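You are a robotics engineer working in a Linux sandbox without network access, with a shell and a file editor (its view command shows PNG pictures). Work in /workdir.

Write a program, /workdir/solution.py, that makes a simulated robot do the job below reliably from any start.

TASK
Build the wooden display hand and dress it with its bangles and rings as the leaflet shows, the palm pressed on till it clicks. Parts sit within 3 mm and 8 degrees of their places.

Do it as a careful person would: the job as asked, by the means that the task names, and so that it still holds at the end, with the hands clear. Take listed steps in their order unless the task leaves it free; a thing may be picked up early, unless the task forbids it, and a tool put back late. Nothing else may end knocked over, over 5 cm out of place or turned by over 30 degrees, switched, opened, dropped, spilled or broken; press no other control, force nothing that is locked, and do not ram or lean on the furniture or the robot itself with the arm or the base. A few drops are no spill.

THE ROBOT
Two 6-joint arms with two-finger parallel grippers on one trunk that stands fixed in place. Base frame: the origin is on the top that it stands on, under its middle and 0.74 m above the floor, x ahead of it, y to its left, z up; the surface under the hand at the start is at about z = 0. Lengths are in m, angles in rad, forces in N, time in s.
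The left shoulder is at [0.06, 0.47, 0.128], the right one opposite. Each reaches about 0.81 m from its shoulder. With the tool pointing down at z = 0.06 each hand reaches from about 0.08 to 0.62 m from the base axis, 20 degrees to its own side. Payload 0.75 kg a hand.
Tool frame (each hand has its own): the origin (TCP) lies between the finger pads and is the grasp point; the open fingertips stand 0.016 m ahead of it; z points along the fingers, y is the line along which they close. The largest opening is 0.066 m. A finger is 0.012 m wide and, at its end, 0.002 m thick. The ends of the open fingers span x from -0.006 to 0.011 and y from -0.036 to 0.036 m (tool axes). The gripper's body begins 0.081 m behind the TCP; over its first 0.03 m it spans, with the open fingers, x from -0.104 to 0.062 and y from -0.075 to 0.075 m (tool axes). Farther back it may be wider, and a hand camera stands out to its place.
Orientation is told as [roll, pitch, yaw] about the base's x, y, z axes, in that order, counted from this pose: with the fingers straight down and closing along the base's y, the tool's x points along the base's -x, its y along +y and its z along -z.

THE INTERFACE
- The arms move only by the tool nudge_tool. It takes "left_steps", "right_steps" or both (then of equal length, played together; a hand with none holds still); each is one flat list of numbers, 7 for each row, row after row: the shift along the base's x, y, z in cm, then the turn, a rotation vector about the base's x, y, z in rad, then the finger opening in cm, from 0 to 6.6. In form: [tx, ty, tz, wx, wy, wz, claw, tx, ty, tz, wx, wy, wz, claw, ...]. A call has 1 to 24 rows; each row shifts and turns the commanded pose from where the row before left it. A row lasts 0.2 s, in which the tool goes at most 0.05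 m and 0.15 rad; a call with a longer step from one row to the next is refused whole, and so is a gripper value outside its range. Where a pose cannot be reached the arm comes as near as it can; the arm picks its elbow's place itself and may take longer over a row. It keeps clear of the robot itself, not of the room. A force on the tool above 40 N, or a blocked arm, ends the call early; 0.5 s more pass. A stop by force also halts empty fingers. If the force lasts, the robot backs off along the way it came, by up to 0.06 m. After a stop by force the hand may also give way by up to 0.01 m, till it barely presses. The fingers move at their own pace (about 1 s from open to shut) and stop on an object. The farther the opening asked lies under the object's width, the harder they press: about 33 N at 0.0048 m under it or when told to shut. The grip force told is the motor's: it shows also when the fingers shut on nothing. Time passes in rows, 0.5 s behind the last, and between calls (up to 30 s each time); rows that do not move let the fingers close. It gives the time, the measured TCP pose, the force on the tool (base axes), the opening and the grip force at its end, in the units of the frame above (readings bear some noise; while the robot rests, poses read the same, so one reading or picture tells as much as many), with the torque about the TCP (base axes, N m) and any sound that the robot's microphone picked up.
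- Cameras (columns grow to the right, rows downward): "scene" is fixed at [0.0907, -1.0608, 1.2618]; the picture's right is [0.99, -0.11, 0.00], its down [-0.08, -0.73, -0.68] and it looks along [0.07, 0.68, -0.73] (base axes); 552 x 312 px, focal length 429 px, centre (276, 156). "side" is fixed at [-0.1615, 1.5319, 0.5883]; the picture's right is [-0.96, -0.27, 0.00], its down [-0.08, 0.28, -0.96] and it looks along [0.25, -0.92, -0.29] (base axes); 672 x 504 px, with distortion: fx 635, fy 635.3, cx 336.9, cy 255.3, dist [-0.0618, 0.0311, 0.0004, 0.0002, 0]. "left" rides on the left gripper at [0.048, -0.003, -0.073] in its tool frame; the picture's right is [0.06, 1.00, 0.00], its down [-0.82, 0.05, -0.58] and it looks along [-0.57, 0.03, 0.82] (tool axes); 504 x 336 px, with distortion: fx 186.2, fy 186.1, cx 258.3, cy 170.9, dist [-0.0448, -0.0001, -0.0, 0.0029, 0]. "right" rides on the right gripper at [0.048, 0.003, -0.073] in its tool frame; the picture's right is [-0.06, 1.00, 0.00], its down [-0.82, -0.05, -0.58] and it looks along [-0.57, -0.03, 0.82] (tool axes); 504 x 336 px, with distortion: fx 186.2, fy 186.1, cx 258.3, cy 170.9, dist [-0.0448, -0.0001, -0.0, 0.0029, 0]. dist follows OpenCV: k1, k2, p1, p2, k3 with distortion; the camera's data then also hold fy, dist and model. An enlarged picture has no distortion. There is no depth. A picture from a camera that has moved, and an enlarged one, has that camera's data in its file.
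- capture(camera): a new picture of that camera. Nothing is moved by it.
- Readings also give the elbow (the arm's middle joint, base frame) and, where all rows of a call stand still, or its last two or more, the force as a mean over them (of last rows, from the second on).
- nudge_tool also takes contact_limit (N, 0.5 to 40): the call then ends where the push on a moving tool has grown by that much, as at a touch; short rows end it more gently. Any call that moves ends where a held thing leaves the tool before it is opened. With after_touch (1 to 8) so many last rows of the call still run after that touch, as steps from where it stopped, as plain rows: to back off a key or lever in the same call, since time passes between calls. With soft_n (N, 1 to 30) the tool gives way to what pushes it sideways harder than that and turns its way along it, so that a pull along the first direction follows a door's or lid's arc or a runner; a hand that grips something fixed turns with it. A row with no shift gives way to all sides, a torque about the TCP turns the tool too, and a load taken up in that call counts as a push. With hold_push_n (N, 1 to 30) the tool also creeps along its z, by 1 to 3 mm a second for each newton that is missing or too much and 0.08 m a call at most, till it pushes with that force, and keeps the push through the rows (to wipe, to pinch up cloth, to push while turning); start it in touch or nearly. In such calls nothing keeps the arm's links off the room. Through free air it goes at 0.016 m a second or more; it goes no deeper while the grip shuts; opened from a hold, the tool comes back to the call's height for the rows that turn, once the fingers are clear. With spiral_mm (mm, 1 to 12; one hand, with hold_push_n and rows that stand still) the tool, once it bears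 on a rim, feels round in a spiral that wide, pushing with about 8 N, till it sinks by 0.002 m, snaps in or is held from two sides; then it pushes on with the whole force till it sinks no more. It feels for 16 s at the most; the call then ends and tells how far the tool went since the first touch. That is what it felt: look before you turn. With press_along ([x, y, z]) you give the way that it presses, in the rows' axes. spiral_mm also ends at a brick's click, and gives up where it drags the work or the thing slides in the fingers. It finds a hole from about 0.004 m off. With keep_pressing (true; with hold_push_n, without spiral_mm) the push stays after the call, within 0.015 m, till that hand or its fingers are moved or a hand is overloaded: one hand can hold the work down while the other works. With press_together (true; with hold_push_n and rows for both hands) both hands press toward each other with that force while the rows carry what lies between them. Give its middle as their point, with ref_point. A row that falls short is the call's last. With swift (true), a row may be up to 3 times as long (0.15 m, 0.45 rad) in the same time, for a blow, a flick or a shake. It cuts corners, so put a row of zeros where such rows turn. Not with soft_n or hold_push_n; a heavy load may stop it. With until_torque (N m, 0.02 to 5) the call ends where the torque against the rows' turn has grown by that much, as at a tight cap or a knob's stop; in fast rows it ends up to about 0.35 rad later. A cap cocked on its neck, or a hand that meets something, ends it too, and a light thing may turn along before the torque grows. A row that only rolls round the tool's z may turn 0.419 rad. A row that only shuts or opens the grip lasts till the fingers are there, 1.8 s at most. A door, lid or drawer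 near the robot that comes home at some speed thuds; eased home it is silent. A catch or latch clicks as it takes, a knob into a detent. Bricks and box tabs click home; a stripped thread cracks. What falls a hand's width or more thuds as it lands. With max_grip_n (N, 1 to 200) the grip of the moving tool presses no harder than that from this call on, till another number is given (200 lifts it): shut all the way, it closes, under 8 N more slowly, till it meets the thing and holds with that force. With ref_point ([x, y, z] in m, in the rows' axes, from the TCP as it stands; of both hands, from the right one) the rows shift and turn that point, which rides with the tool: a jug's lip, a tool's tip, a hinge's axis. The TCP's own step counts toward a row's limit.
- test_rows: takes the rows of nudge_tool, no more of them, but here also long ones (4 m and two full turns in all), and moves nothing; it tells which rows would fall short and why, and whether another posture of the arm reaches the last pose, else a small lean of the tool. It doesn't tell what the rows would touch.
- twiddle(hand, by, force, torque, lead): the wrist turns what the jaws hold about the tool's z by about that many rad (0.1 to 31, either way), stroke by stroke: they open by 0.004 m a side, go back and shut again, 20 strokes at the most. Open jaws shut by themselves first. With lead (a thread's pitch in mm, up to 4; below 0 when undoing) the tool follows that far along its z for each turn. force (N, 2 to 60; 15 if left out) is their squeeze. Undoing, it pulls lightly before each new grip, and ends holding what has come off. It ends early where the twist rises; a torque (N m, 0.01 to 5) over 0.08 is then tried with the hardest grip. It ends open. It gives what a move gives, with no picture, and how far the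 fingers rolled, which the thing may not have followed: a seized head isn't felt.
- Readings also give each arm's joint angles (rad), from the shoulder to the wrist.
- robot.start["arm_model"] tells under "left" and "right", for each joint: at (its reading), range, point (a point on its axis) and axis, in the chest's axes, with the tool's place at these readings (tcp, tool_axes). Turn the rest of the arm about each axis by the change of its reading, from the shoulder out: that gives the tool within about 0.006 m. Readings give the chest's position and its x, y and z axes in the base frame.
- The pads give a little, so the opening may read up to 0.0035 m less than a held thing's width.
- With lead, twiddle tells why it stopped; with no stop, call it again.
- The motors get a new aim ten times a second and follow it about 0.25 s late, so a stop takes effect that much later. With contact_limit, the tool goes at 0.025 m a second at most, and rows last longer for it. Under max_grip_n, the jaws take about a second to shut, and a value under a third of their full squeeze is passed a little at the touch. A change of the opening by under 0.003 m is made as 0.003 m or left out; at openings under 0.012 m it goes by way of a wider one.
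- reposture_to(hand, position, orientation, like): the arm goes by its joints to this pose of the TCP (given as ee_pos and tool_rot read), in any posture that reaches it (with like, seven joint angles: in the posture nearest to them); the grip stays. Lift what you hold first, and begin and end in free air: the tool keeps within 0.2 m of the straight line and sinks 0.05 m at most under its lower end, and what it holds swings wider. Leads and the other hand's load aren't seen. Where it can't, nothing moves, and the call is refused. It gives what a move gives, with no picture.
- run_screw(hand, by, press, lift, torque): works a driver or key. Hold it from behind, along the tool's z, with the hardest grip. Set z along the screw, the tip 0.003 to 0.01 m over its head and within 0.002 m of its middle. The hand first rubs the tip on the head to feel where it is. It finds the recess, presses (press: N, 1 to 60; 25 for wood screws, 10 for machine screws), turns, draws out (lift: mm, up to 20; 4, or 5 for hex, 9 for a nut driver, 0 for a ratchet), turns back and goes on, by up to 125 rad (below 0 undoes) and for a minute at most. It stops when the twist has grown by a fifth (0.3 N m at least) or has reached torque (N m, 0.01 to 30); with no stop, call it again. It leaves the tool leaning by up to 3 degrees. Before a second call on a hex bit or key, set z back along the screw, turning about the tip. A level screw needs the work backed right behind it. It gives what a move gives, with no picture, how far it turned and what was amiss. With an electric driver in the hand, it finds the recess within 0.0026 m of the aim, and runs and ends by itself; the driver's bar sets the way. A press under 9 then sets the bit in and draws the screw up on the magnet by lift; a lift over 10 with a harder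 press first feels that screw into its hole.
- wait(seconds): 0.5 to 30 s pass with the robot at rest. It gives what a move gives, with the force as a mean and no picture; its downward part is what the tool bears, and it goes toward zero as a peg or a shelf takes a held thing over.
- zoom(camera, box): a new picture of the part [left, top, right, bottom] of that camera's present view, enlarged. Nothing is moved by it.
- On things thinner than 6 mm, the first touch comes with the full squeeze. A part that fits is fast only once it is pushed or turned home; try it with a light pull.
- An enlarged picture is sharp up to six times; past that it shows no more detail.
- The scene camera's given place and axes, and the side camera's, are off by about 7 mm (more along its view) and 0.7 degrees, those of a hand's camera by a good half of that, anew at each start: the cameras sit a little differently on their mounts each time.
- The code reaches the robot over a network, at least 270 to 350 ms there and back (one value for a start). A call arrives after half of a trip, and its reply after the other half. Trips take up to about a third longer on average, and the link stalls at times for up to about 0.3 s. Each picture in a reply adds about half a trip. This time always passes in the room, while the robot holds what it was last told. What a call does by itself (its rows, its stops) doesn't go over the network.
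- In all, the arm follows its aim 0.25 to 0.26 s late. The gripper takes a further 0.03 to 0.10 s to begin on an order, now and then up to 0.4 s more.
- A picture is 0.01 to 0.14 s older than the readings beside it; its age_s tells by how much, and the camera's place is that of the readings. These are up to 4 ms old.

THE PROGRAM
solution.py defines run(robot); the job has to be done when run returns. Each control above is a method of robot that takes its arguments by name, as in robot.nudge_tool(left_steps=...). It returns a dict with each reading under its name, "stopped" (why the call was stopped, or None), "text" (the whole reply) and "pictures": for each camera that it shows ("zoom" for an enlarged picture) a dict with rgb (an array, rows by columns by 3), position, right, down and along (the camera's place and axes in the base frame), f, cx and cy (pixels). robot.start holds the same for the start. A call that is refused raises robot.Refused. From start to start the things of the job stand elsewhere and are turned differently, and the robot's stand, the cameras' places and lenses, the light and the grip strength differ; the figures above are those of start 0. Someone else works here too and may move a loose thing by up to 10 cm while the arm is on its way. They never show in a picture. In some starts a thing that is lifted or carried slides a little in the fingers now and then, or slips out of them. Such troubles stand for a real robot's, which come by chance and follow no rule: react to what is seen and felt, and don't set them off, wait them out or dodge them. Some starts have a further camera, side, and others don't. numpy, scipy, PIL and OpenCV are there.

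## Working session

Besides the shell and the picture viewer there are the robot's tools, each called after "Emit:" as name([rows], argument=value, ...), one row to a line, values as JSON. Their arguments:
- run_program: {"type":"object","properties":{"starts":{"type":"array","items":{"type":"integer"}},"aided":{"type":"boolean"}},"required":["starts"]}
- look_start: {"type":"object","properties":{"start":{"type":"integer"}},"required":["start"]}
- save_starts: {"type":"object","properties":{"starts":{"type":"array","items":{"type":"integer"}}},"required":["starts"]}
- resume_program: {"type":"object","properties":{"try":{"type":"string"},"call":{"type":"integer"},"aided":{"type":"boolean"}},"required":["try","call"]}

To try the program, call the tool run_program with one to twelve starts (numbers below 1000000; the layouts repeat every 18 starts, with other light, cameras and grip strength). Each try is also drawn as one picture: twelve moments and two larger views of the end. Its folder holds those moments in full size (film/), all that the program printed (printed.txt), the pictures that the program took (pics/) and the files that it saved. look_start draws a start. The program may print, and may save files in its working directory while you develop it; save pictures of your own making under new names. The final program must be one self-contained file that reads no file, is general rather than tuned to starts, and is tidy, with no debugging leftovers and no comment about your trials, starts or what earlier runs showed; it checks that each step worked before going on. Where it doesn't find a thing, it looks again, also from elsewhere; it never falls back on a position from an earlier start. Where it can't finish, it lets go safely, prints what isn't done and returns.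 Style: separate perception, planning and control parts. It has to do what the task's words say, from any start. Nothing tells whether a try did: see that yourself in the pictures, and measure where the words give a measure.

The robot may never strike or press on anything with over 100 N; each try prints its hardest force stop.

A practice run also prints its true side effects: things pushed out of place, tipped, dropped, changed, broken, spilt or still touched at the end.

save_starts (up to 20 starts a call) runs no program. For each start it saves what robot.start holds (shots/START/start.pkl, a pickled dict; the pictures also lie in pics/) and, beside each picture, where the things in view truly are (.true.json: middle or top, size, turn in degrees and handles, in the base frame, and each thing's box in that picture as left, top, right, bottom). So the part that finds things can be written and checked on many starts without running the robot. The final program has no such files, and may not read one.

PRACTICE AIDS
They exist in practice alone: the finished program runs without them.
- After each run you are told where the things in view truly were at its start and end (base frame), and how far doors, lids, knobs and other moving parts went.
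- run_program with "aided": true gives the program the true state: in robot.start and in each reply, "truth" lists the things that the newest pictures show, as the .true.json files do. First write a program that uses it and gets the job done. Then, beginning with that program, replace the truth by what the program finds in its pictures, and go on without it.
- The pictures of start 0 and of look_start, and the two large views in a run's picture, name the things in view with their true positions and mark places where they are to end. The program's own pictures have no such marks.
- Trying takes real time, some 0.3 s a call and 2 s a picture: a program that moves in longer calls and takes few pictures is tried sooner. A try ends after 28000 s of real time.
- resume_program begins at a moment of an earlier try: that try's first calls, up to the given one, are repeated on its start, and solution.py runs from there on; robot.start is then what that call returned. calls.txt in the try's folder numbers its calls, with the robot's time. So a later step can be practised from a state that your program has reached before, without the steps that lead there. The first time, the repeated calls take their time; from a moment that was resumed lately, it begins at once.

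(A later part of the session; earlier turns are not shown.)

```bash
cd /workdir && cat src/0*.py src/10_geometry.py src/20_kinematics.py src/30_shapes.py src/35_kit.py 2>/dev/null
```

```text
import cv2
import numpy as np
from scipy.spatial import ConvexHull
from scipy.spatial.distance import cdist
from scipy.spatial.transform import Rotation

# ======================================================================================
# Geometry
# ======================================================================================

MM = 1e-3
DEG = np.pi / 180
UP = np.array([0.0, 0.0, 1.0])


def unit(v):
    v = np.asarray(v, float)
    return v / np.maximum(np.linalg.norm(v, axis=-1, keepdims=True), 1e-12)


def norm(v):
    return np.linalg.norm(v, axis=-1)


def wrap(angle):
    return (angle + np.pi) % (2 * np.pi) - np.pi


def heading(v):
    return np.arctan2(v[1], v[0])


def angle_between(a, b):
    return np.arccos(np.clip(unit(a) @ unit(b), -1, 1))


def rot(vector):
    """Rotation matrix of a rotation vector."""
    return cv2.Rodrigues(np.asarray(vector, float))[0]


def rotvec(matrix):
    return Rotation.from_matrix(matrix[:3, :3]).as_rotvec()


def rx(a):
    return rot([a, 0, 0])


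def ry(a):
    return rot([0, a, 0])


def rz(a):
    return rot([0, 0, a])


def swing(a, b):
    """The least rotation that takes direction a to direction b."""
    return rot(unit(np.cross(a, b)) * angle_between(a, b))


def pose(position=(0, 0, 0), rotation=None):
    T = np.eye(4)
    T[:3, 3] = position
    if rotation is not None:
        T[:3, :3] = rotation
    return T


def inverse(T):
    return pose(-T[:3, :3].T @ T[:3, 3], T[:3, :3].T)


def apply(T, points):
    return np.asarray(points, float) @ T[:3, :3].T + T[:3, 3]


def shifted(T, shift):
    return pose(T[:3, 3] + shift, T[:3, :3])


def twist_pose(twist):
    """Pose of a six-vector: shift, then rotation vector."""
    return pose(twist[:3], rot(twist[3:]))


def pose_twist(T):
    return np.r_[T[:3, 3], rotvec(T)]


def step_between(A, B):
    """Shift and turn, in base axes, that lead from pose A to pose B."""
    return np.r_[B[:3, 3] - A[:3, 3], rotvec(B[:3, :3] @ A[:3, :3].T)]


def stepped(T, step):
    return pose(T[:3, 3] + step[:3], rot(step[3:]) @ T[:3, :3])


def tool_axes(azimuth, tilt, roll=0.0):
    """Tool that points toward azimuth, raised by tilt from straight down."""
    return rz(azimuth) @ ry(np.pi - tilt) @ rz(roll)


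# ======================================================================================
# Kinematics
# ======================================================================================


class Kinematics:
    """One arm: waist, shoulder, elbow, forearm roll, wrist bend, tool roll."""

    def __init__(self, model, chest):
        used = [0, 1, 3, 4, 5, 6]
        points = np.array(model["point"])[used]
        mirror = np.sign(model["axis"][0][2])
        self.used = used
        self.sign = np.array([mirror, 1, 1, mirror, 1, mirror])
        self.shoulder = points[1] + chest
        upper = points[2] - points[1]
        at = np.array(model["at"])[used] * self.sign
        self.upper = norm(upper)
        self.fore = norm(points[4] - points[2])
        self.hand = norm(np.array(model["tcp"]) - points[4])
        self.crank = np.arctan2(upper @ rz(at[0])[:, 0], upper[2]) - at[1]
        self.low, self.high = np.array(model["range"])[used].T + np.array([[0.06], [-0.06]])
        self.low[2] = self.crank + 0.25
        self.low[4] = 0.2

    def chain(self, q):
        """Tool pose, a point on each joint's axis, and the axes."""
        waist = rz(q[0])
        elbow = self.shoulder + waist @ ry(q[1] + self.crank)[:, 2] * self.upper
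        forearm = waist @ ry(q[1] + q[2]) @ rz(q[3])
        wrist = elbow + forearm[:, 2] * self.fore
        tool = forearm @ ry(q[4]) @ rz(q[5])
        points = np.array([self.shoulder, self.shoulder, elbow, wrist, wrist, wrist])
        axes = np.array([UP, waist[:, 1], waist[:, 1], forearm[:, 2], forearm[:, 1], tool[:, 2]])
        return pose(wrist + tool[:, 2] * self.hand, tool), points, axes

    def forward(self, q):
        return self.chain(q)[0]

    def jacobian(self, q):
        T, points, axes = self.chain(q)
        return np.hstack([np.cross(axes, T[:3, 3] - points), axes]).T

    def burden(self, q):
        """About the torque that the arm's weight puts on each joint."""
        T, points, axes = self.chain(q)
        weights = ((8, points[1:3].mean(0), 2), (7.5, points[2:4].mean(0), 4), (6.5, points[3] + T[:3, 2] * 0.075, 6))
        return sum(force * (np.cross(UP, at - points) * axes).sum(1) * (np.arange(6) < n) for force, at, n in weights)

    def solve(self, T):
        """Joint angles for a tool pose, whatever the joints' ranges."""
        reach = T[:3, 3] - T[:3, 2] * self.hand - self.shoulder
        a, b, d = self.upper, self.fore, norm(reach)
        bend = np.arccos(np.clip((d * d - a * a - b * b) / (2 * a * b), -1, 1))
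        lean = np.arctan2(norm(reach[:2]), reach[2]) - np.arctan2(b * np.sin(bend), a + b * np.cos(bend))
        waist = heading(reach)
        W = (rz(waist) @ ry(lean + bend)).T @ T[:3, :3]
        return np.array([waist, lean - self.crank, bend + self.crank, np.arctan2(W[1, 2], W[0, 2]),
                         np.arccos(np.clip(W[2, 2], -1, 1)), np.arctan2(W[2, 1], -W[2, 0])])

    def margin(self, q):
        """How far the joints are inside their ranges."""
        return min((q - self.low).min(), (self.high - q).min())


# ======================================================================================
# Shapes of the kit and of the jaws, in mm
# ======================================================================================


def oval(half_x, half_y, z, sides=32, x=0.0):
    """Level ring: two half circles of radius half_y, joined by straight sides."""
    a = (np.arange(sides) + 0.5) * 2 * np.pi / sides
    r = half_y * (1 + (np.pi / sides) ** 2 / 6)
    return np.c_[x + r * np.cos(a) + (half_x - half_y) * np.sign(np.cos(a)), r * np.sin(a), np.full(sides, z)]


def lathe(profile, sides=24):
    return np.array([oval(r, r, z, sides) for r, z in profile])


def bar(sections):
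    return np.array([[(x, y, z), (-x, y, z), (-x, -y, z), (x, -y, z)] for x, y, z in sections], float)


def block(half_x, half_y, low, high):
    return bar([(0, 0, low), (half_x, half_y, low), (half_x, half_y, high), (0, 0, high)])


class Shape:
    """A solid made of lofts; each loft is a stack of rings, from the underside outward and up."""

    def __init__(self, *lofts):
        quads, normals, ends, sides = [], [], [], []
        for rings in lofts:
            a = rings * MM
            b = np.roll(a, -1, 1)
            quad = np.stack([a[:-1], b[:-1], b[1:], a[1:]], 2)
            normal = unit(np.cross(quad[:, :, 2] - quad[:, :, 0], quad[:, :, 3] - quad[:, :, 1]))
            quads.append(quad.reshape(-1, 4, 3))
            normals.append(normal.reshape(-1, 3))
            for p, q, m, n in ((a[1:-1], b[1:-1], normal[1:], normal[:-1]),
                               (a[1:], a[:-1], normal, np.roll(normal, 1, 1))):
                ends.append(np.stack([p, q], 2).reshape(-1, 2, 3))
                sides.append(np.stack([m, n], 2).reshape(-1, 2, 3))
        self.quads, self.normals = np.vstack(quads), np.vstack(normals)
        ends, sides = np.vstack(ends), np.vstack(sides)
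        along = ends[:, 1] - ends[:, 0]
        convex = (np.cross(sides[:, 0], sides[:, 1]) * along).sum(1) > 1e-7
        self.ends, self.sides = ends[convex], sides[convex]
        self.sharp = (self.sides[:, 0] * self.sides[:, 1]).sum(1) < 0.55
        self.corners = np.unique(self.quads.reshape(-1, 3).round(6), axis=0)
        self.middle = (self.corners.min(0) + self.corners.max(0)) / 2
        self.radius = norm(self.corners - self.middle).max()

    def edges(self, eye, spacing):
        """Points on the silhouette and on sharp edges, their directions, and which are silhouette."""
        facing = (self.sides * (eye - self.ends.mean(1))[:, None]).sum(2) > 0
        rim = facing[:, 0] != facing[:, 1]
        use = rim | (self.sharp & facing[:, 0])
        ends, rim = np.where(facing[use, :1, None], self.ends[use], self.ends[use, ::-1]), rim[use]
        length = norm(unit(ends[:, 1] - eye) - unit(ends[:, 0] - eye))
        total = np.cumsum(length)
        marks = np.arange(spacing / 2, length.sum(), spacing)
        k = np.searchsorted(total, marks)
        along = ends[k, 1] - ends[k, 0]
        return ends[k, 1] - along * ((total[k] - marks) / length[k])[:, None], unit(along), rim[k]

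    def depth(self, placed, rays):
        """Depth at which rays (x/z, y/z) meet the shape, whose pose in the camera is given."""
        quads, normals = apply(placed, self.quads), self.normals @ placed[:3, :3].T
        offset = (quads.mean(1) * normals).sum(1)
        front = (offset < 0) & (quads[:, :, 2].min(1) > MM)
        flat = (quads[front, :, :2] / quads[front, :, 2:]).astype(np.float32)
        low, high = flat.min(1), flat.max(1)
        x, y = rays.astype(np.float32).T[:, :, None]
        i, j = np.nonzero((x >= low[:, 0]) & (x <= high[:, 0]) & (y >= low[:, 1]) & (y <= high[:, 1]))
        a = flat[j] - rays[i, None]
        b = np.roll(a, -1, 1)
        inside = (a[..., 0] * b[..., 1] - a[..., 1] * b[..., 0] <= 1e-12).all(1)
        i, j = i[inside], np.nonzero(front)[0][j[inside]]
        depth = np.full(len(rays), np.inf)
        np.minimum.at(depth, i, np.abs(offset[j] / ((normals[j, :2] * rays[i]).sum(1) + normals[j, 2] - 1e-12)))
        return depth


PEG = 13
FOOT_TOP, ROD_TOP, WRIST_TOP, BANGLE_TOP, RING_TOP = 20, 120, 75.4, 15, 9
SOCKETS = {"thumb": pose((-63.7, 0, 60.8), ry(-24.5 * DEG)), "index": pose((-34.5, 0, 89)),
           "middle": pose((-11.5, 0, 92)), "third": pose((11.5, 0, 89)), "little": pose((34.5, 0, 86))}
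DIGITS = {"thumb": (10, 50, [0.5]), "index": (7.9, 66, [0.41, 0.7]), "middle": (7.9, 80, [0.41, 0.7]),
          "third": (7.9, 66, [0.41, 0.7]), "little": (7, 50, [0.41, 0.7])}


def digit_shape(radius, length, joints):
    """A finger with its origin where the peg meets the body."""
    profile = [(0, -PEG), (3, -PEG), (4, 1 - PEG), (4, 0), (radius, 0)]
    for joint in joints:
        r, z = radius * (1 - 0.07 * joint), joint * length
        profile += [(r, z - 0.035 * length), (0.86 * r, z - 0.015 * length), (0.86 * r, z + 0.015 * length),
                    (r - 0.1, z + 0.035 * length)]
    profile += [(radius * r, length - radius * z) for r, z in
                ((0.91, 1.1), (0.83, 0.68), (0.65, 0.3), (0.35, 0), (0, 0))]
    return Shape(lathe(profile, 16))


def palm_shape():
    body = np.array([oval(*s) for s in ((0, 0, 0), (20.8, 18.8, 0), (35.7, 16, 26), (45, 13, 50), (46.5, 12, 72),
                                        (0, 0, 72))])
    slot = bar([(0, 0, 3), (6.5, 3, 3), (6.5, 3, -0.05), (7.5, 4, -0.05)])
    neck = apply(SOCKETS["thumb"], lathe([(11.8, -15.5), (0, -15.5)], 32))
    ball = np.array([oval(0, 0, 8, x=-15), oval(13.4, 13.4, 8, x=-15), oval(20.2, 13, 31.6, x=-36), *neck])
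    knuckles = []
    for name, T in SOCKETS.items():
        r, low = (11.8, -15.5) if name == "thumb" else (11, 72 - T[2, 3])
        knuckles.append(apply(T, lathe([(r, low), (r, -0.8), (r - 0.8, 0), (4.4, 0), (4.4, -14), (0, -14)])))
    return Shape(body, slot, ball, *knuckles)


FOOT = Shape(lathe([(0, 0), (66, 0), (66, FOOT_TOP - 1), (65, FOOT_TOP), (0, FOOT_TOP)], 64),
             bar([(6, 2.5, FOOT_TOP), (6, 2.5, ROD_TOP - 4.5), (4.5, 1, ROD_TOP), (0, 0, ROD_TOP)]),
             bar([(25.5, 8.3, 20.6), (25.5, 8.3, 20.9), (0, 0, 20.9)]) + (0, -50.2, 0))
WRIST = Shape(lathe([(7, 1), (7, 0), (28.5, 0), (28.5, 40), (27.5, 50), (25.5, 60), (21, WRIST_TOP),
                     (7, WRIST_TOP), (7, 1)], 40))
BANGLE = Shape(lathe([(30.2, 1), (30.2, 0), (33.6, 0), (34.5, 4), (34.5, 11), (33.6, BANGLE_TOP),
                      (30.2, BANGLE_TOP), (30.2, 1)], 48))
RING = Shape(lathe([(8.9, 1), (8.9, 0), (11.3, 0), (11.3, RING_TOP), (8.9, RING_TOP), (8.9, 1)]))
PALM = palm_shape()
BOARD_HOLES = [(x, 33.5, 22) for x in (-86, -43, 0, 43, 86)]
BOARD_POSTS = [(x, -25.5, 18) for x in (-70, 0, 70)]
BOARD = Shape(block(110, 52.5, 0, 5), block(110, 19, 5, 22)[1:] + (0, 33.5, 0),
              *[lathe([(10.5, -13), (10.5, 0), (7.5, 0), (7.5, 6), (0, 6)]) + p for p in BOARD_POSTS])
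LEAFLET_FACE = pose((0, -95, 0), rx(-27 * DEG))
LEAFLET = Shape(apply(LEAFLET_FACE, block(210, 1, 0, 297)))
CASE = Shape(block(80, 55, 35, 70))
DIGIT_SHAPES = {name: digit_shape(*size) for name, size in DIGITS.items()}
JAW_TIP, JAW_X = 16, 4.1


def jaw_section(back):
    """Least and greatest x, inner face and thickness of a jaw, this far behind its tip."""
    return (max(JAW_X - 5.2 - 0.4 * back, -28), JAW_X + 5.2 + 0.195 * back + max(back - 52, 0) * 0.4,
            0.1 * back - 0.1, min(1.3 + 0.37 * back, 19))


def jaws_shape(opening, backs):
    lofts = []
    for side in (1, -1):
        rings = []
        for back in backs:
            low, high, inner, thick = jaw_section(back)
            middle = ((low + high) / 2, side * (opening / MM / 2 + inner + thick / 2), 0)
            rings.append(bar([((high - low) / 2, thick / 2, JAW_TIP - back)])[0] + middle)
        lofts.append(np.array(rings + [np.tile(rings[-1].mean(0), (4, 1))]))
    return Shape(*lofts)


GRIPPER_BODY = Shape(block(22, 76, -100, -76), block(32, 28, -220, -100) - (10, 0, 0),
                     block(38, 26, -138, -95) - (78, 0, 0), block(20, 12, -96, -74) + (40, 0, 0))


class Solid:
    """A block with rounded upright edges, or its wall alone, for telling what the arms would touch."""

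    def __init__(self, half_x, half_y, low, high, corner=0.0, wall=None, at=np.eye(4)):
        self.local = pose(apply(at, (0, 0, (low + high) / 2)) * MM, at[:3, :3])
        self.sizes = np.array([half_x - corner, half_y - corner, (high - low) / 2, corner, wall or 1e4]) * MM


def drum(radius, low, high, wall=None, at=np.eye(4)):
    return Solid(radius, radius, low, high, radius, wall, at)


class Part:
    def __init__(self, shape, colour, solids):
        self.shape, self.colour, self.solids = shape, colour, solids
        hull = shape.corners[ConvexHull(shape.corners).vertices]
        self.skin = hull[np.unique((hull / 0.009).round(), axis=0, return_index=True)[1]]


BANGLES = ("red bangle", "white bangle", "green bangle")
FINGERS = ("index", "middle", "third", "little")
RINGS = (("gold ring", "index", 0), ("silver ring", "third", 0), ("blue ring", "third", 1))
KIT = {"foot": Part(FOOT, "black", [drum(66, 0, FOOT_TOP), Solid(6, 2.5, 0, ROD_TOP)]),
       "wrist": Part(WRIST, "wood", [drum(28.5, 0, 58), drum(23, 0, WRIST_TOP)]),
       "palm": Part(PALM, "wood", [Solid(33, 18, 0, 26, 18), Solid(46, 14, 26, 72, 14),
                                   Solid(20, 13, 20, 48, 13, at=pose((-45, 0, 0))),
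                                   *[drum(11.5, -20, 0, at=T) for T in SOCKETS.values()]]),
       "board": Part(BOARD, "wood", [Solid(110, 52.5, 0, 5), Solid(110, 19, 0, 22, at=pose((0, 33.5, 0))),
                                     *[drum(10.5, -18, 0, at=pose(p)) for p in BOARD_POSTS]]),
       "leaflet": Part(LEAFLET, "white", [Solid(210, 3, 0, 297, at=LEAFLET_FACE), Solid(210, 97, 0, 4),
                                          Solid(130, 45, 0, 190, at=pose((0, 50, 0)))]),
       "case": Part(CASE, "white", [Solid(84, 60, 0, 70)]),
       **{name: Part(BANGLE, name.split()[0], [drum(34.5, 0, BANGLE_TOP, 4.3)]) for name in BANGLES},
       **{name: Part(RING, name.split()[0], [drum(11.3, 0, RING_TOP)]) for name, _, _ in RINGS},
       **{name: Part(DIGIT_SHAPES[name], "wood", [drum(size[0], 0, size[1]), drum(4, -PEG, 0)])
          for name, size in DIGITS.items()}}
```

```bash
cd /workdir && cat src/40_pictures.py src/50_belief.py src/55_eyes.py
```

```text
# ======================================================================================
# Perception: pictures and outlines
# ======================================================================================

CONTRAST = np.array([[0.33, 0.33, 0.33], [1.1, -1.1, 0], [0.55, 0.55, -1.1]], np.float32)


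def camera_pose(data):
    axes = np.c_[data["right"], data["down"], data["along"]]
    return pose(data["position"], Rotation.from_matrix(axes).as_matrix())


class Picture:
    """A picture without distortion."""

    def __init__(self, data, camera):
        self.camera = camera
        self.f = data["f"]
        self.centre = np.array([data["cx"], data["cy"]]) - 0.5
        self.rgb = np.ascontiguousarray(data["rgb"])
        self.size = np.array(self.rgb.shape[1::-1])
        if "dist" in data:
            lens = [np.array([[self.f, 0, self.centre[0]], [0, fy, self.centre[1]], [0, 0, 1]])
                    for fy in (data["fy"], self.f)]
            self.rgb = cv2.undistort(self.rgb, lens[0], np.array(data["dist"], float), None, lens[1])
        self.tones = cv2.GaussianBlur(self.rgb.astype(np.float32), (0, 0), 0.7) @ CONTRAST.T
        self._ridges = None

    def project(self, points):
        return points[..., :2] / np.maximum(points[..., 2:], MM) * self.f + self.centre

    def rays(self, pixels):
        return (np.asarray(pixels) - self.centre) / self.f

    def holds(self, pixels, border=3):
        return ((pixels >= border) & (pixels <= self.size - 1 - border)).all(-1)

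    def across(self, image, pixels, normals, offsets):
        """Image values along short lines through the pixels."""
        grid = (pixels[:, None] + normals[:, None] * np.asarray(offsets)[None, :, None]).astype(np.float32)
        return cv2.remap(image, grid[..., 0], grid[..., 1], cv2.INTER_LINEAR, borderMode=cv2.BORDER_REPLICATE)

    def steps(self, pixels, normals, reach, keep=4):
        """Offsets and strengths of the strongest colour steps along each normal."""
        offsets = np.arange(-reach - 2, reach + 3.0)
        along = normals[:, ::-1] * (1.2, -1.2)
        tones = sum(self.across(self.tones, pixels + k * along, normals, offsets) for k in (-1, 0, 1)) / 3
        slope = norm(tones[:, 2:] - tones[:, :-2])
        left, mid, right = slope[:, :-2], slope[:, 1:-1], slope[:, 2:]
        strength = np.where((mid > left) & (mid >= right), mid / (tones[:, 2:-2, 0] + 60), 0)
        where = offsets[2:-2] + np.clip((right - left) / np.maximum(4 * mid - 2 * left - 2 * right, 1e-6), -0.5, 0.5)
        best = np.argsort(-strength, 1)[:, :keep]
        return np.take_along_axis(where, best, 1), np.take_along_axis(strength, best, 1)

    def ridges(self):
        """For eight directions, how clearly an edge runs across that direction at each pixel."""
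        if self._ridges is None:
            gx, gy = (cv2.Sobel(self.tones, -1, a, 1 - a, scale=0.25) / (self.tones[..., :1] + 60) for a in (1, 0))
            xx, xy, yy = (gx * gx).sum(2), (gx * gy).sum(2), (gy * gy).sum(2)
            power = xx + yy + 1e-9
            clear = np.minimum(np.sqrt(power) / 0.16, 1)
            self._ridges = []
            for a in np.arange(8, dtype=np.float32) * np.float32(np.pi / 4):
                ridge = clear * np.maximum(((xx - yy) * np.cos(a) + 2 * xy * np.sin(a)) / power, 0) ** 2
                self._ridges.append(cv2.GaussianBlur(ridge, (0, 0), 1.2) - 0.6 * cv2.blur(ridge, (15, 15)))
        return self._ridges

    def match(self, pixels, normals, reach):
        """How well an outline fits at each shift within reach."""
        kinds = np.round(np.arctan2(normals[:, 1], normals[:, 0]) / (np.pi / 8)).astype(int) % 8
        ridges = [np.pad(ridge, reach) for ridge in self.ridges()]
        score = np.zeros((2 * reach + 1,) * 2, np.float32)
        for (x, y), kind in zip(np.round(pixels).astype(int), kinds):
            score += ridges[kind][y:y + 2 * reach + 1, x:x + 2 * reach + 1]
        return score / max(len(pixels), 1)


class Outline:
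    """The edges of a shape that a picture should show, given all that may hide them."""

    def __init__(self, picture, shape, placed, others=(), spacing=4.0):
        self.picture = picture
        self.points, self.along, rim = shape.edges(inverse(placed)[:3, 3], spacing / picture.f)
        seen, pixels, normals = self.at(placed)
        beside = picture.rays(pixels + 0.4 * normals)
        show = shape.depth(placed, beside) > seen[:, 2] - 1.5 * MM
        whole = max(show.sum(), 1)
        show &= picture.holds(pixels) & (seen[:, 2] > 0.02)
        for other, where in others:
            middle = apply(where, other.middle)
            near = show & (norm(np.cross(unit(seen), middle)) < other.radius)
            if near.any():
                show[near] = other.depth(where, beside[near]) > seen[near, 2] - 1.5 * MM
        self.points, self.along, self.rim = self.points[show], self.along[show], rim[show]
        self.share = show.sum() / whole

    def __len__(self):
        return len(self.points)

    def at(self, placed):
        """The points in the camera's frame, their pixels and their outward normals."""
        seen, along = apply(placed, self.points), self.along @ placed[:3, :3].T
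        tangent = unit(along[:, :2] * seen[:, 2:] - seen[:, :2] * along[:, 2:])
        return seen, self.picture.project(seen), tangent[:, ::-1] * (-1, 1)

    def slopes(self, placed, seen, normals):
        """Pixels moved along the normals by a twist of the shape in its own frame."""
        g = np.c_[normals, -(normals * seen[:, :2]).sum(1) / seen[:, 2]] * (self.picture.f / seen[:, 2:])
        g = g @ placed[:3, :3]
        return np.c_[g, np.cross(self.points, g)]


class Fit:
    """A shape laid on a picture's edges, starting from an expected pose and its covariance."""

    def __init__(self, picture, shape, expected, cov, others=()):
        self.picture, self.shape, self.others = picture, shape, others
        self.expected, self.cov = expected, cov + np.eye(6) * 1e-10
        self.twist, self.placed = np.zeros(6), expected
        self.support = self.share = 0.0
        self.scale = picture.f / max(apply(expected, shape.middle)[2], 0.03)
        self.spacing = float(np.clip(shape.radius * self.scale / 22, 1.5, 6))
        if self.trace() and self.shift() and all(self.refine(reach) for reach in self.reaches()):
            self.judge()

    def trace(self):
        self.outline = Outline(self.picture, self.shape, self.placed, self.others, self.spacing)
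        self.share = self.outline.share
        return len(self.outline) >= 12

    def solve(self, slopes, offsets, weights, blur):
        """One Gauss-Newton step. Neighbouring points err alike, and all edges may lie a little wide."""
        weights = weights * min(1, 25 / len(weights)) / (blur ** 2 + (0.12 * MM * self.scale) ** 2)
        weighted = slopes * weights[:, None]
        wide, total = weighted.sum(0), weights.sum() + 1 / 0.35 ** 2
        self.information = weighted.T @ slopes - np.outer(wide, wide) / total
        pull = weighted.T @ offsets - wide * (weights @ offsets) / total
        twist = self.cov @ np.linalg.solve(np.eye(6) + self.information @ self.cov,
                                           pull + self.information @ self.twist)
        self.pull = pull - self.information @ (twist - self.twist)
        self.twist, self.placed = twist, self.expected @ twist_pose(twist)

    def shift(self):
        """Slide the whole outline to where it fits best."""
        seen, pixels, normals = self.outline.at(self.placed)
        sway = np.array([self.outline.slopes(self.placed, seen, np.tile(axis, (len(seen), 1))).mean(0)
                         for axis in np.eye(2)])
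        spread = sway @ self.cov @ sway.T + np.eye(2)
        reach = int(min(4 * np.sqrt(spread.diagonal().max()) + 2, 90))
        grid = np.stack(np.meshgrid(*[np.arange(-reach, reach + 1)] * 2), -1)
        score = cv2.GaussianBlur(self.picture.match(pixels, normals, reach), (0, 0), 1 + reach / 40)
        score *= 1 / (1 + 0.04 * (grid @ np.linalg.inv(spread) * grid).sum(-1))
        best = grid.reshape(-1, 2)[score.argmax()]
        self.solve(self.outline.slopes(self.placed, seen, normals), normals @ best, np.ones(len(seen)), 3.0)
        return True

    def reaches(self):
        """Ever shorter search lengths, from as far as the outline's points may still be off."""
        seen, _, normals = self.outline.at(self.placed)
        slopes = self.outline.slopes(self.placed, seen, normals)
        left = self.cov @ np.linalg.inv(np.eye(6) + self.information @ self.cov)
        off = np.percentile(np.sqrt(np.abs((slopes @ left * slopes).sum(1))), 80)
        return [reach for reach in (36, 22, 13) if reach < 2.5 * off] + [8, 4, 3]

    def refine(self, reach):
        if not self.trace():
            return False
        _, start, normals = self.outline.at(self.placed)
        offsets, strength = self.picture.steps(start, normals, reach)
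        for width in np.geomspace(reach / 1.5, reach / 3.5, 4):
            seen, pixels, _ = self.outline.at(self.placed)
            gaps = offsets - ((pixels - start) * normals).sum(1)[:, None]
            odds = np.minimum(strength / 0.15, 1) ** 2 * np.exp(-0.5 * (gaps / width) ** 2)
            self.weights = odds.sum(1) / (odds.sum(1) + 0.12)
            self.solve(self.outline.slopes(self.placed, seen, normals),
                       (odds * gaps).sum(1) / (odds.sum(1) + 1e-12), self.weights, width / 2)
        return True

    def judge(self):
        """Support is the share of the silhouette that lies on edges; surprise is in standard deviations."""
        rim = self.outline.rim
        self.support = float((self.weights[rim] > 0.4).mean()) if rim.any() else 0.0
        self.surprise = float(np.sqrt(self.twist @ np.linalg.solve(self.cov, self.twist)))


# ======================================================================================
# Perception: what is believed about the arms, the cameras and the things
# ======================================================================================


def spread(shift, turn):
    """Standard deviations of a twist, from mm and degrees (one value, or one for each axis)."""
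    return np.r_[np.broadcast_to(shift, 3) * MM, np.broadcast_to(turn, 3) * DEG]


def adjoint(T):
    R = T[:3, :3]
    return np.block([[R, np.cross(T[:3, 3], R.T).T], [np.zeros((3, 3)), R]])


class Belief:
    """A Kalman filter over the joints' errors and a tree of poses that hangs on the table and the hands."""

    OFFSET = np.array([1, 1, 1, 3, 3, 2]) * DEG
    GIVE = np.array([0, 2, 3, 15, 15, 0]) * 1e-3
    SLACK = np.array([2, 2.5, 3, 6, 6, 4]) * 1e-3

    def __init__(self, arms):
        self.arms = arms
        self.cov = np.zeros((0, 0))
        self.spans, self.parents, self.locals = {}, {}, {}
        self.errors = {side: np.zeros(18) for side in arms}
        self.joints = {side: arm.joints for side, arm in arms.items()}
        for side in arms:
            self.grow(side, np.r_[self.OFFSET, self.GIVE, self.SLACK])

    def __contains__(self, name):
        return name in self.locals

    def grow(self, name, deviations):
        n = len(self.cov)
        self.spans[name] = span = slice(n, n + len(deviations))
        self.cov = np.pad(self.cov, (0, len(deviations)))
        self.cov[span, span] = np.diag(deviations ** 2)

    def things(self):
        return [name for name in self.locals if name in KIT]

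    def root(self, name):
        """The hand that a thing hangs on, or None."""
        while name in self.locals:
            name = self.parents[name]
        return name

    def put(self, name, parent, local, deviations, pivot=None):
        """Believe a pose afresh. The deviations are along the parent's axes."""
        if name not in self.spans:
            self.grow(name, np.zeros(6))
        self.cov[self.spans[name]] = 0
        self.cov[:, self.spans[name]] = 0
        self.parents[name], self.locals[name] = parent, local
        self.loosen(name, deviations, pivot)

    def loosen(self, name, deviations, pivot=None):
        """The thing may have moved this much, turning about a point of its parent."""
        local, span = self.locals[name], self.spans[name]
        A = adjoint(inverse(local) @ pose(local[:3, 3] if pivot is None else pivot))
        self.cov[span, span] += A @ np.diag(deviations ** 2) @ A.T

    def hang(self, name, parent, deviations, pivot=None):
        self.put(name, parent, self.between(parent, name), deviations, pivot)

    def forget(self, name):
        self.locals.pop(name, None)

    def error_map(self, side, joints):
        """Joint errors are an offset, a bend under the arm's weight and slack that changes with the posture."""
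        return np.hstack([np.eye(6), np.diag(self.arms[side].kin.burden(joints)), np.eye(6)])

    def joint_error(self, side, joints):
        return self.error_map(side, joints) @ self.errors[side]

    def true_joints(self, side):
        joints = self.arms[side].joints
        return joints + self.joint_error(side, joints)

    def pose(self, name):
        if name is None:
            return np.eye(4)
        if name in self.arms:
            return self.arms[name].kin.forward(self.true_joints(name))
        return self.pose(self.parents[name]) @ self.locals[name]

    def between(self, a, b):
        return inverse(self.pose(a)) @ self.pose(b)

    def middle(self, name):
        return apply(self.pose(name), KIT[name].shape.middle)

    def motion(self, name):
        """How each unknown moves a frame, as a twist in the base frame."""
        J = np.zeros((6, len(self.cov)))
        while name in self.locals:
            J[:, self.spans[name]] = adjoint(self.pose(name))
            name = self.parents[name]
        if name is not None:
            _, points, axes = self.arms[name].kin.chain(self.true_joints(name))
            J[:, self.spans[name]] = np.c_[np.cross(points, axes), axes].T @ self.error_map(name, self.arms[name].joints)
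        return J

    def relative(self, a, b):
        return adjoint(inverse(self.pose(b))) @ (self.motion(b) - self.motion(a))

    def doubt(self, a, b):
        """Covariance of b's pose as seen from a, in b's frame."""
        J = self.relative(a, b)
        return J @ self.cov @ J.T

    def age(self):
        """Let the slack change by as much as the arms have moved."""
        for side, arm in self.arms.items():
            moved = np.abs(arm.joints - self.joints[side]).max()
            self.joints[side] = arm.joints
            keep = np.exp(-moved / 0.6)
            span = slice(self.spans[side].stop - 6, self.spans[side].stop)
            self.errors[side] = self.errors[side] * np.r_[np.ones(12), np.full(6, keep)]
            self.cov[span] *= keep
            self.cov[:, span] *= keep
            self.cov[span, span] += np.diag((1 - keep ** 2) * self.SLACK ** 2 + 0.4e-3 ** 2)

    def absorb(self, name, fit):
        """Take in what a fit tells about a thing's pose in a camera."""
        camera, change = fit.picture.camera, np.zeros(len(self.cov))
        errors, locals_ = dict(self.errors), dict(self.locals)
        for _ in range(2):
            J = self.relative(camera, name)
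            gap = pose_twist(inverse(self.between(camera, name)) @ fit.placed) + J @ change
            gain = self.cov @ J.T @ np.linalg.inv(np.eye(6) + fit.information @ J @ self.cov @ J.T)
            change = gain @ (fit.pull + fit.information @ gap)
            self.errors = {k: v + change[self.spans[k]] for k, v in errors.items()}
            self.locals = {k: v @ twist_pose(change[self.spans[k]]) for k, v in locals_.items()}
        self.cov = self.cov - gain @ fit.information @ J @ self.cov
        self.cov = (self.cov + self.cov.T) / 2


class Eyes:
    """Takes pictures and keeps the belief in step with them."""

    def __init__(self, robot, arms, belief):
        self.robot, self.arms, self.belief = robot, arms, belief
        self.lenses, self.mounts = {}, {}
        for side, arm in arms.items():
            data = robot.start["pictures"][side]
            self.lenses[side] = data
            self.mounts[side] = inverse(arm.pose) @ camera_pose(data)
            belief.put(side + " camera", side, self.mounts[side], spread(3.5, 0.35))
            belief.put(side + " jaws", side, np.eye(4), spread(0.2, 0.1))

    def picture(self, side, points=None, margin=0.02):
        """A picture of a hand's camera, enlarged around the points if any are given."""
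        lens = self.lenses[side]
        if points is None:
            data = self.robot.capture(camera=side)["pictures"][side]
        else:
            size = np.array(lens["rgb"].shape[1::-1], float)
            seen = apply(inverse(self.belief.pose(side + " camera")), points)
            depth = np.maximum(seen[:, 2:], 0.03)
            rays = np.clip(seen[:, :2] / depth, -2, 2)
            pixels = rays * (1 + lens["dist"][0] * norm(rays)[:, None] ** 2) * lens["f"] + (lens["cx"], lens["cy"])
            pad = margin * lens["f"] / depth
            low, high = np.maximum((pixels - pad).min(0), 0), np.minimum((pixels + pad).max(0), size)
            half = size * np.clip(((high - low) / size).max(), 1 / 5, 0.95) / 2
            middle = np.clip((low + high) / 2, half, size - half)
            box = [round(float(x), 1) for x in (*(middle - half), *(middle + half))]
            data = self.robot.zoom(camera=side, box=box)["pictures"]["zoom"]
        arm, camera = self.arms[side], camera_pose(data)
        self.mounts[side] = stepped(self.mounts[side], 0.15 * step_between(self.mounts[side], inverse(arm.pose) @ camera))
        arm.stand_at(camera @ inverse(self.mounts[side]))
        self.belief.age()
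        return Picture(data, side + " camera")

    def in_view(self, camera, but=()):
        """All shapes that may hide something, with their poses in the camera."""
        view = inverse(self.belief.pose(camera))
        shapes = [(KIT[name].shape, view @ self.belief.pose(name)) for name in self.belief.things() if name not in but]
        for side, arm in self.arms.items():
            hand = view @ self.belief.pose(side)
            shapes.append((jaws_shape(arm.opening, (72, 65, 52, 0)), hand))
            if camera != side + " camera":
                shapes.append((GRIPPER_BODY, hand))
        return shapes

    def fit(self, picture, name):
        camera = picture.camera
        return Fit(picture, KIT[name].shape, self.belief.between(camera, name), self.belief.doubt(camera, name),
                   self.in_view(camera, [name]))

    def confirm(self, picture, name, least=0.55):
        """Whether the picture shows the thing about where it is believed; if so the belief is sharpened."""
        fit = self.fit(picture, name)
        seen = fit.support >= least and fit.share >= 0.15 and fit.surprise < 7
        if seen:
            self.belief.absorb(name, fit)
        return seen

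    def look(self, side, names, also=(), margin=0.02):
        """Frame the named things and return those of them, and of the others, that were seen."""
        points = np.vstack([apply(self.belief.pose(name), KIT[name].skin) for name in names])
        picture = self.picture(side, points, margin)
        return {name for name in (*also, *names) if name in self.belief and self.confirm(picture, name)}

    def find_jaws(self, picture, side):
        """Learn how a camera stands to a hand from the jaws in its view."""
        name, camera = side + " jaws", picture.camera
        fit = Fit(picture, jaws_shape(self.arms[side].opening, (42, 0)), self.belief.between(camera, name),
                  self.belief.doubt(camera, name))
        if fit.support > 0.88:
            self.belief.absorb(name, fit)
        return fit.support > 0.88
```

```bash
cd /workdir && cat src/60_room.py src/65_plans.py
```

```text
# ======================================================================================
# Planning: free space, paths and viewpoints
# ======================================================================================

OPEN = 0.066
BODY_BALLS = np.array([*[(x, y, -88, 17) for x in (-9, 7) for y in range(-63, 64, 21)],
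                       (30, 0, -89, 12), (47, 0, -85, 16), (-12, 0, -120, 34), (-8, 0, -155, 34), (-58, 0, -122, 22),
                       *[(x, y, z, 22) for x, z in ((-80, -121), (-99, -112)) for y in (-10, 10)]]) * MM
JAW_BACKS = (0.7, 5, 10, 16, 24, 34, 46, 60, 76)
NIMBLE = np.r_[np.repeat(np.interp(JAW_BACKS, (10, 76), (4, 1.5)), 8), np.ones(len(BODY_BALLS))]


def hand_balls(opening):
    """Balls (x, y, z, radius) that fill the jaws and the gripper's body, in the tool's frame."""
    balls = []
    for back in JAW_BACKS:
        low, high, inner, thick = jaw_section(min(back, 65))
        for x in np.linspace(low + thick / 4, high - thick / 4, 4):
            balls += [(x, side * (opening / MM / 2 + inner + thick / 2), JAW_TIP - back, thick / 2) for side in (1, -1)]
    return np.vstack([np.array(balls) * MM, BODY_BALLS])


def moved_balls(T, balls):
    return np.c_[apply(T, balls[:, :3]), balls[:, 3]]


def arm_balls(points):
    """Balls along the upper arm, then along the forearm."""
    return np.vstack([np.c_[np.linspace(points[1], points[2], 8), np.full(8, 0.048)],
                      np.c_[np.linspace(points[2], points[3], 9)[1:], np.full(8, 0.036)]])


def ball_gaps(a, b):
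    return (cdist(a[:, :3], b[:, :3]) - b[:, 3]).min(1) - a[:, 3]


def other_side(side):
    return "left" if side == "right" else "right"


class Room:
    """What one arm has to keep clear of, as believed now."""

    def __init__(self, belief, side, opening=None, ignore=(), alone=False, reserved=()):
        self.kin = belief.arms[side].kin
        self.hand = hand_balls(belief.arms[side].opening if opening is None else opening)
        self.load = np.zeros((0, 4))
        placed = [(np.eye(4), solid) for solid in self.furniture(belief)]
        for name in belief.things():
            if name in ignore:
                continue
            if belief.root(name) == side:
                skin = apply(belief.between(side, name), KIT[name].skin)
                self.load = np.vstack([self.load, np.c_[skin, np.zeros(len(skin))]])
            else:
                placed += [(belief.pose(name), solid) for solid in KIT[name].solids]
        views = np.array([inverse(T @ solid.local) for T, solid in placed])
        self.turns, self.shifts = views[:, :3, :3].reshape(-1, 3).T, views[:, :3, 3]
        self.sizes = np.array([solid.sizes for _, solid in placed])
        self.balls = np.c_[np.linspace((0, 0, 0.06), (-0.17, 0, 0.55), 18), np.full(18, 0.032)]
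        self.balls = np.vstack([self.balls, (-0.12, 0, 0.63, 0.08)])
        mate = belief.arms[other_side(side)]
        for joints in [] if alone else [belief.true_joints(mate.side), *reserved]:
            T, points, _ = mate.kin.chain(joints)
            balls = np.vstack([moved_balls(T, hand_balls(mate.opening))[::3], arm_balls(points)])
            self.balls = np.vstack([self.balls, np.c_[balls[:, :3], np.minimum(balls[:, 3] * 1.6, balls[:, 3] + 0.012)]])

    @staticmethod
    def furniture(belief):
        """The robot's own stands and the screen behind the table; until found, wherever the leaflet may be."""
        solids = [drum(48, 0, 75)]
        for arm in belief.arms.values():
            x, y, _ = arm.kin.shoulder / MM
            solids += [drum(110, 0, 22, at=pose((x, y, 0))), drum(72, 0, 95, at=pose((x, y, 0))),
                       Solid(75, 60, 0, 70, at=pose((x - 130, y, 0)))]
        if "leaflet" in belief:
            back = max(belief.pose("leaflet")[0, 3] / MM + 105, 660)
            return solids + [Solid(50, 900, 0, 480, at=pose((back + 50, 0, 0)))]
        return solids + [Solid(50, 900, 0, 480, at=pose((710, 0, 0))), Solid(100, 450, 0, 270, at=pose((610, 250, 0)))]

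    def distances(self, points):
        p = np.abs((points @ self.turns).reshape(len(points), -1, 3) + self.shifts) - self.sizes[:, :3]
        flat = np.hypot(*np.maximum(p[..., :2], 0).T).T + np.minimum(p[..., :2].max(2), 0) - self.sizes[:, 3]
        flat = np.maximum(flat, -flat - self.sizes[:, 4])
        return (np.hypot(np.maximum(flat, 0), np.maximum(p[..., 2], 0))
                + np.minimum(np.maximum(flat, p[..., 2]), 0)).min(1)

    def gaps(self, balls):
        solids = np.minimum(self.distances(balls[:, :3]), balls[:, 2]) - balls[:, 3]
        return np.minimum(solids, ball_gaps(balls, self.balls))

    def clearance(self, joints, working=False):
        """Least distance of the arm, its hand and its load from anything. At work the jaws need less room."""
        T, points, _ = self.kin.chain(joints)
        hand, links = moved_balls(T, self.hand if working else np.vstack([self.hand, self.load])), arm_balls(points)
        gaps = self.gaps(np.vstack([hand, links[4:]]))
        if working:
            gaps[:len(hand)] = (gaps[:len(hand)] + 1.5 * MM) * NIMBLE
        return min(gaps.min(), ball_gaps(hand, links[:-3]).min() + 0.005)

    def passes(self, a, b, room):
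        n = int(np.abs((b - a) * (0.6, 0.6, 0.45, 0.2, 0.25, 0.12)).sum() / 0.02) + 2
        order = sorted(range(1, n), key=lambda i: -(i & -i))
        return all(self.clearance(a + (b - a) * i / n) >= room for i in order)

    def path(self, start, goal):
        """Joint waypoints from start to goal, or None."""
        room = min(0.028, self.clearance(start) - 0.002, self.clearance(goal) - 0.002)
        if self.passes(start, goal, room):
            return [start, goal]
        chance = np.random.default_rng(0)
        trees = [[[start]], [[goal]]]
        for attempt in range(400):
            own, far = trees[attempt % 2], trees[1 - attempt % 2]
            if attempt < 8:
                branch = own[0]
                via = self.kin.solve(shifted(self.kin.forward(branch[-1]), UP * 0.05 * (1 + attempt // 2)))
            else:
                branch = own[chance.integers(len(own))]
                via = branch[-1] + (far[0][0] - branch[-1]) * chance.uniform(0, 0.7, 6) + chance.normal(0, 0.25, 6)
            via = np.clip(via, self.kin.low, self.kin.high)
            if self.clearance(via) < 0.03 or not self.passes(branch[-1], via, room if len(branch) == 1 else 0.025):
                continue
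            own.append(branch + [via])
            for end in sorted(far, key=lambda b: np.abs(b[-1] - via).max() + len(b))[:3]:
                if self.passes(via, end[-1], room if len(end) == 1 else 0.025):
                    route = own[-1] + end[::-1]
                    return route[::-1] if attempt % 2 else route
        return None

    def sees(self, eye, target, short=0.035):
        """Whether the line of sight is free until shortly before the target."""
        line = np.linspace(eye, target + unit(eye - target) * short, 24)
        return self.gaps(np.c_[line, np.full(24, 0.003)]).min() > 0

    def viewpoint(self, start, mount, target, cost, distances=(0.17, 0.22, 0.28, 0.36), short=0.035):
        """Joints from which the hand's camera sees a target; cost rates the direction toward the camera."""
        options = []
        base = heading(target - self.kin.shoulder)
        for azimuth in base + np.arange(-180, 180, 15) * DEG:
            for slant in np.arange(5, 86, 10) * DEG:
                sight = tool_axes(azimuth, slant)
                rating = cost(-sight[:, 2])
                if not np.isfinite(rating):
                    continue
                for roll in (0, np.pi / 2, -np.pi / 2, 0.9 * np.pi, -0.9 * np.pi):
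                    R = sight @ rz(roll) @ ry(17 * DEG)
                    for distance in distances:
                        eye = target - sight[:, 2] * distance
                        joints = self.kin.solve(pose(eye - R @ mount[:3, 3], R))
                        if self.kin.margin(joints) > 0.08:
                            options.append((rating + 4 * distance + 0.2 * np.abs(joints - start).max(), joints, eye))
        for _, joints, eye in sorted(options, key=lambda option: option[0]):
            if self.clearance(joints) > 0.03 and self.sees(eye, target, short):
                return joints
        return None


# ======================================================================================
# Planning: grasps, seats and the place of the foot
# ======================================================================================

TIP = np.array([JAW_X, 0, JAW_TIP]) * MM
STAND_OFF = pose((0, 0, -0.055))
TURNS = [pose((0, 0, 0), rz(a)) for a in np.arange(0, 360, 15) * DEG]


def in_metres(T):
    return pose(T[:3, 3] * MM, T[:3, :3])


class Grasp:
    """The tool's pose in a part's frame, with the opening before (mm), the part's width (mm) and the squeeze (N)."""

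    def __init__(self, point, axes, beyond, opening, width, squeeze, merit=0.0):
        self.pose = pose(np.array(point) * MM, axes) @ pose(UP * beyond * MM - TIP)
        self.opening, self.width, self.squeeze, self.merit = opening * MM, width * MM, squeeze, merit


def grasps(name):
    """The ways to hold a part; a round part may be turned freely in each."""
    def tilted(tilts, best):
        return [(tool_axes(0, t * DEG), abs(np.sin(t * DEG)), -abs(t - best) / 60) for t in tilts]

    if name == "foot":
        return [Grasp((0, 0, 70), rz(a) @ axes, 4, 30, 5, 200, merit)
                for a in (0, np.pi) for axes, _, merit in tilted((0, 12, 25, 40), 0)]
    if name == "wrist":
        return [Grasp((0, 0, 42), axes, 6 * lean, 66, 56.5, 200, merit)
                for axes, lean, merit in tilted((-15, 0, 15, 30, 45, 60, 70), 20)]
    if name == "palm":
        socket = SOCKETS["thumb"]
        return [Grasp(apply(socket, (-1, 0, -4.5)), socket[:3, :3] @ rz(lean * DEG) @ rx((90 + tilt) * DEG) @ rz(roll),
                      5.5, 29, 23.6, 200, -0.1 * roll - abs(lean - 19) / 30 - abs(tilt - 10) / 60)
                for lean in (13, 19, 25) for tilt in (0, 10, 20) for roll in (np.pi / 2, -np.pi / 2)]
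    if name in BANGLES:
        return [Grasp((0, y, 5.5 + 3 * lean), axes, 0, 22, 4.8, 200, merit)
                for y in (32.1, -32.1) for axes, lean, merit in tilted((-15, 0, 15, 30, 45), 10)]
    if name in DIGITS:
        radius, length, _ = DIGITS[name]
        return [Grasp((0, 0, 0.55 * length), axes, 4.5, 2 * radius + 14, 1.92 * radius, 200, merit)
                for axes, _, merit in tilted((0, 15, 30, 45, 60, 75), 30)]
    return [Grasp((0, 0, 1.8 + 4 * lean), axes, 0, 33, 22.6, 18, merit)
            for axes, lean, merit in tilted((0, 10, 20, 30, 40), 20)]


class Seat:
    """A part's place on its bearer. Heights above it, in mm: where the two first meet, and where to let go."""

    def __init__(self, bearer, place, entry, release=0.0, nose=0.0):
        self.bearer, self.pose = bearer, in_metres(place)
        self.entry, self.release, self.nose = entry * MM, release * MM, UP * nose * MM

    def lifted(self, height):
        return self.pose @ pose(UP * height)


SEATS = {"wrist": Seat("foot", pose(UP * FOOT_TOP), ROD_TOP - FOOT_TOP),
         **{name: Seat("wrist", pose(UP * BANGLE_TOP * i), WRIST_TOP - BANGLE_TOP * i, 58 - BANGLE_TOP * i)
            for i, name in enumerate(BANGLES)},
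         "palm": Seat("foot", pose(UP * (FOOT_TOP + WRIST_TOP)), ROD_TOP - FOOT_TOP - WRIST_TOP),
         **{name: Seat("palm", SOCKETS[name], PEG, nose=-PEG) for name in DIGITS},
         **{name: Seat(finger, pose(UP * RING_TOP * i), DIGITS[finger][1] - RING_TOP * i, 6)
            for name, finger, i in RINGS}}
HOVER = 0.03


def turns(name):
    return TURNS[:1] if name in ("palm", "foot") else TURNS


def ease(kin, poses):
    """How well the joints follow a run of tool poses; minus infinity if they cannot."""
    joints = np.array([kin.solve(T) for T in poses])
    margin = min(kin.margin(q) for q in joints)
    if margin < 0.04 or np.abs(np.diff(joints, axis=0)).max(initial=0) > 1:
        return -np.inf
    return 1.5 * np.sqrt(min(margin, 0.45) / 0.45) - np.abs(joints[0]) @ (0, 0, 0, 0.15, 0, 0.06)


def best_of(room, options):
    """Of (merit, tool poses, choice), the rating and the choice that the arm manages best."""
    rated = [(merit + ease(room.kin, poses), poses, choice) for merit, poses, choice in options]
    best = (-np.inf, None)
    for rating, poses, choice in sorted(rated, key=lambda option: -option[0]):
        if rating <= best[0]:
            break
        clear = min(room.clearance(room.kin.solve(T), True) for T in poses)
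        rating -= 1.5 * max(1 - clear / 0.025, 0)
        if clear > 0.006 and rating > best[0]:
            best = (rating, choice)
    return best


class Planner:
    """Chooses the hand, the grasp and the way onto the seat."""

    def __init__(self, belief):
        self.belief = belief

    def seat_poses(self, name, hold, bearer=None):
        """Tool poses over the seat, at the release and drawn back, for a tool pose in the part's frame."""
        seat = SEATS[name]
        bearer = self.belief.pose(seat.bearer) if bearer is None else bearer
        over, down = (bearer @ seat.lifted(height) @ hold for height in (seat.entry + HOVER, seat.release))
        return [over, down, down @ STAND_OFF]

    def seating(self, side, name, hold, width):
        """Rating and turn of a held part on its seat."""
        room = Room(self.belief, side, width + 0.004, [name, "wrist"] if name in BANGLES else [name], True)
        return best_of(room, [(0, self.seat_poses(name, turn @ hold), turn) for turn in turns(name)])

    def picking(self, side, name, grasp):
        """Rating and tool pose, in the part's frame, for taking it from where it is."""
        options = []
        for turn in turns(name):
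            T = self.belief.pose(name) @ turn @ grasp.pose
            options.append((grasp.merit, [T @ STAND_OFF, T, shifted(T, UP * 0.05)], turn @ grasp.pose))
        return best_of(Room(self.belief, side, grasp.opening, [name], True), options)

    def fetching(self, name):
        """Side, grasp and tool pose in the part's frame that serve best for both taking and seating."""
        best, choice = -np.inf, None
        for side in self.belief.arms:
            for grasp in grasps(name):
                rating, hold = self.picking(side, name, grasp)
                if rating + 1.5 > best:
                    rating += self.seating(side, name, grasp.pose, grasp.width)[0]
                    if rating > best:
                        best, choice = rating, (side, grasp, hold)
        return choice

    def pressing(self, name, point):
        """Side and tool pose, in the part's frame, that set the shut fingertips on a point of it."""
        choices = []
        for side in self.belief.arms:
            options = []
            for tilt in (0, 12, 24, 36):
                for turn in TURNS:
                    hold = pose(point, turn[:3, :3] @ tool_axes(0, tilt * DEG)) @ pose(-TIP)
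                    poses = [self.belief.pose(name) @ shifted(hold, UP * h) for h in (0.04, 0.004)]
                    options.append((-tilt / 60, poses, (side, hold)))
            choices.append(best_of(Room(self.belief, side, 0.0, [name], True), options))
        return max(choices, key=lambda choice: choice[0])[1]

    def foot_way(self, start, goal, n=8):
        step = step_between(start, goal)
        return [stepped(start, step * share) for share in np.linspace(0, 1, n + 1)]

    def foot_merit(self, foot):
        """How well the arms could set the palm and a ring on a foot that stands like this."""
        total = 0
        palm = foot @ SEATS["palm"].pose
        for name, bearer, ways in (("palm", foot, TURNS[:1]),
                                   ("gold ring", palm @ SEATS["index"].pose, [TURNS[i] for i in (-1, 0, 1, 11, 12, 13)])):
            near = min(self.belief.arms.values(), key=lambda arm: norm(arm.kin.shoulder - self.belief.middle(name)))
            total += max(ease(near.kin, self.seat_poses(name, turn @ grasp.pose, bearer)) + grasp.merit
                         for grasp in grasps(name) if grasp.merit > -0.18 for turn in ways)
        return total

    def foot_place(self):
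        """Where the foot serves best, of the places that it can be slid to."""
        start = self.belief.pose("foot")
        room = Room(self.belief, "left", None, ["foot"], True)
        rim = oval(66, 66, 15, 24) * MM
        gap = lambda T: room.distances(apply(T, rim)).min()
        best, place = self.foot_merit(start) + 0.25, start
        spots = [start[:3, 3], *[(x, y, 0) for x in np.arange(0.17, 0.36, 0.03) for y in np.arange(-0.09, 0.1, 0.03)]]
        for spot in spots:
            way = [gap(T) for T in self.foot_way(start, pose(spot, start[:3, :3]), 16)]
            if min(way) < min(way[0], 0.025) - 0.002:
                continue
            for turn in TURNS:
                goal = pose(spot, turn[:3, :3])
                step = step_between(start, goal)
                merit = self.foot_merit(goal) - 1.5 * norm(step[:3]) - 0.05 * norm(step[3:]) - 5 * max(0.22 - spot[0], 0)
                if merit > best:
                    best, place = merit, goal
        return place

    def foot_stroke(self, goal):
        """Side, grasp and the foot's poses for the stroke that gets it farthest toward its place."""
        way = self.foot_way(self.belief.pose("foot"), goal)
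        choices = []
        for side in self.belief.arms:
            options = []
            for grasp in grasps("foot"):
                for n in range(2, len(way) + 1):
                    poses = [T @ grasp.pose for T in way[:n]]
                    options.append((grasp.merit + 0.4 * n, [poses[0] @ STAND_OFF, *poses, poses[-1] @ STAND_OFF],
                                    (side, grasp, way[1:n])))
            choices.append(best_of(Room(self.belief, side, 0.03, ["foot"], True), options))
        return max(choices, key=lambda choice: choice[0])[1]
```

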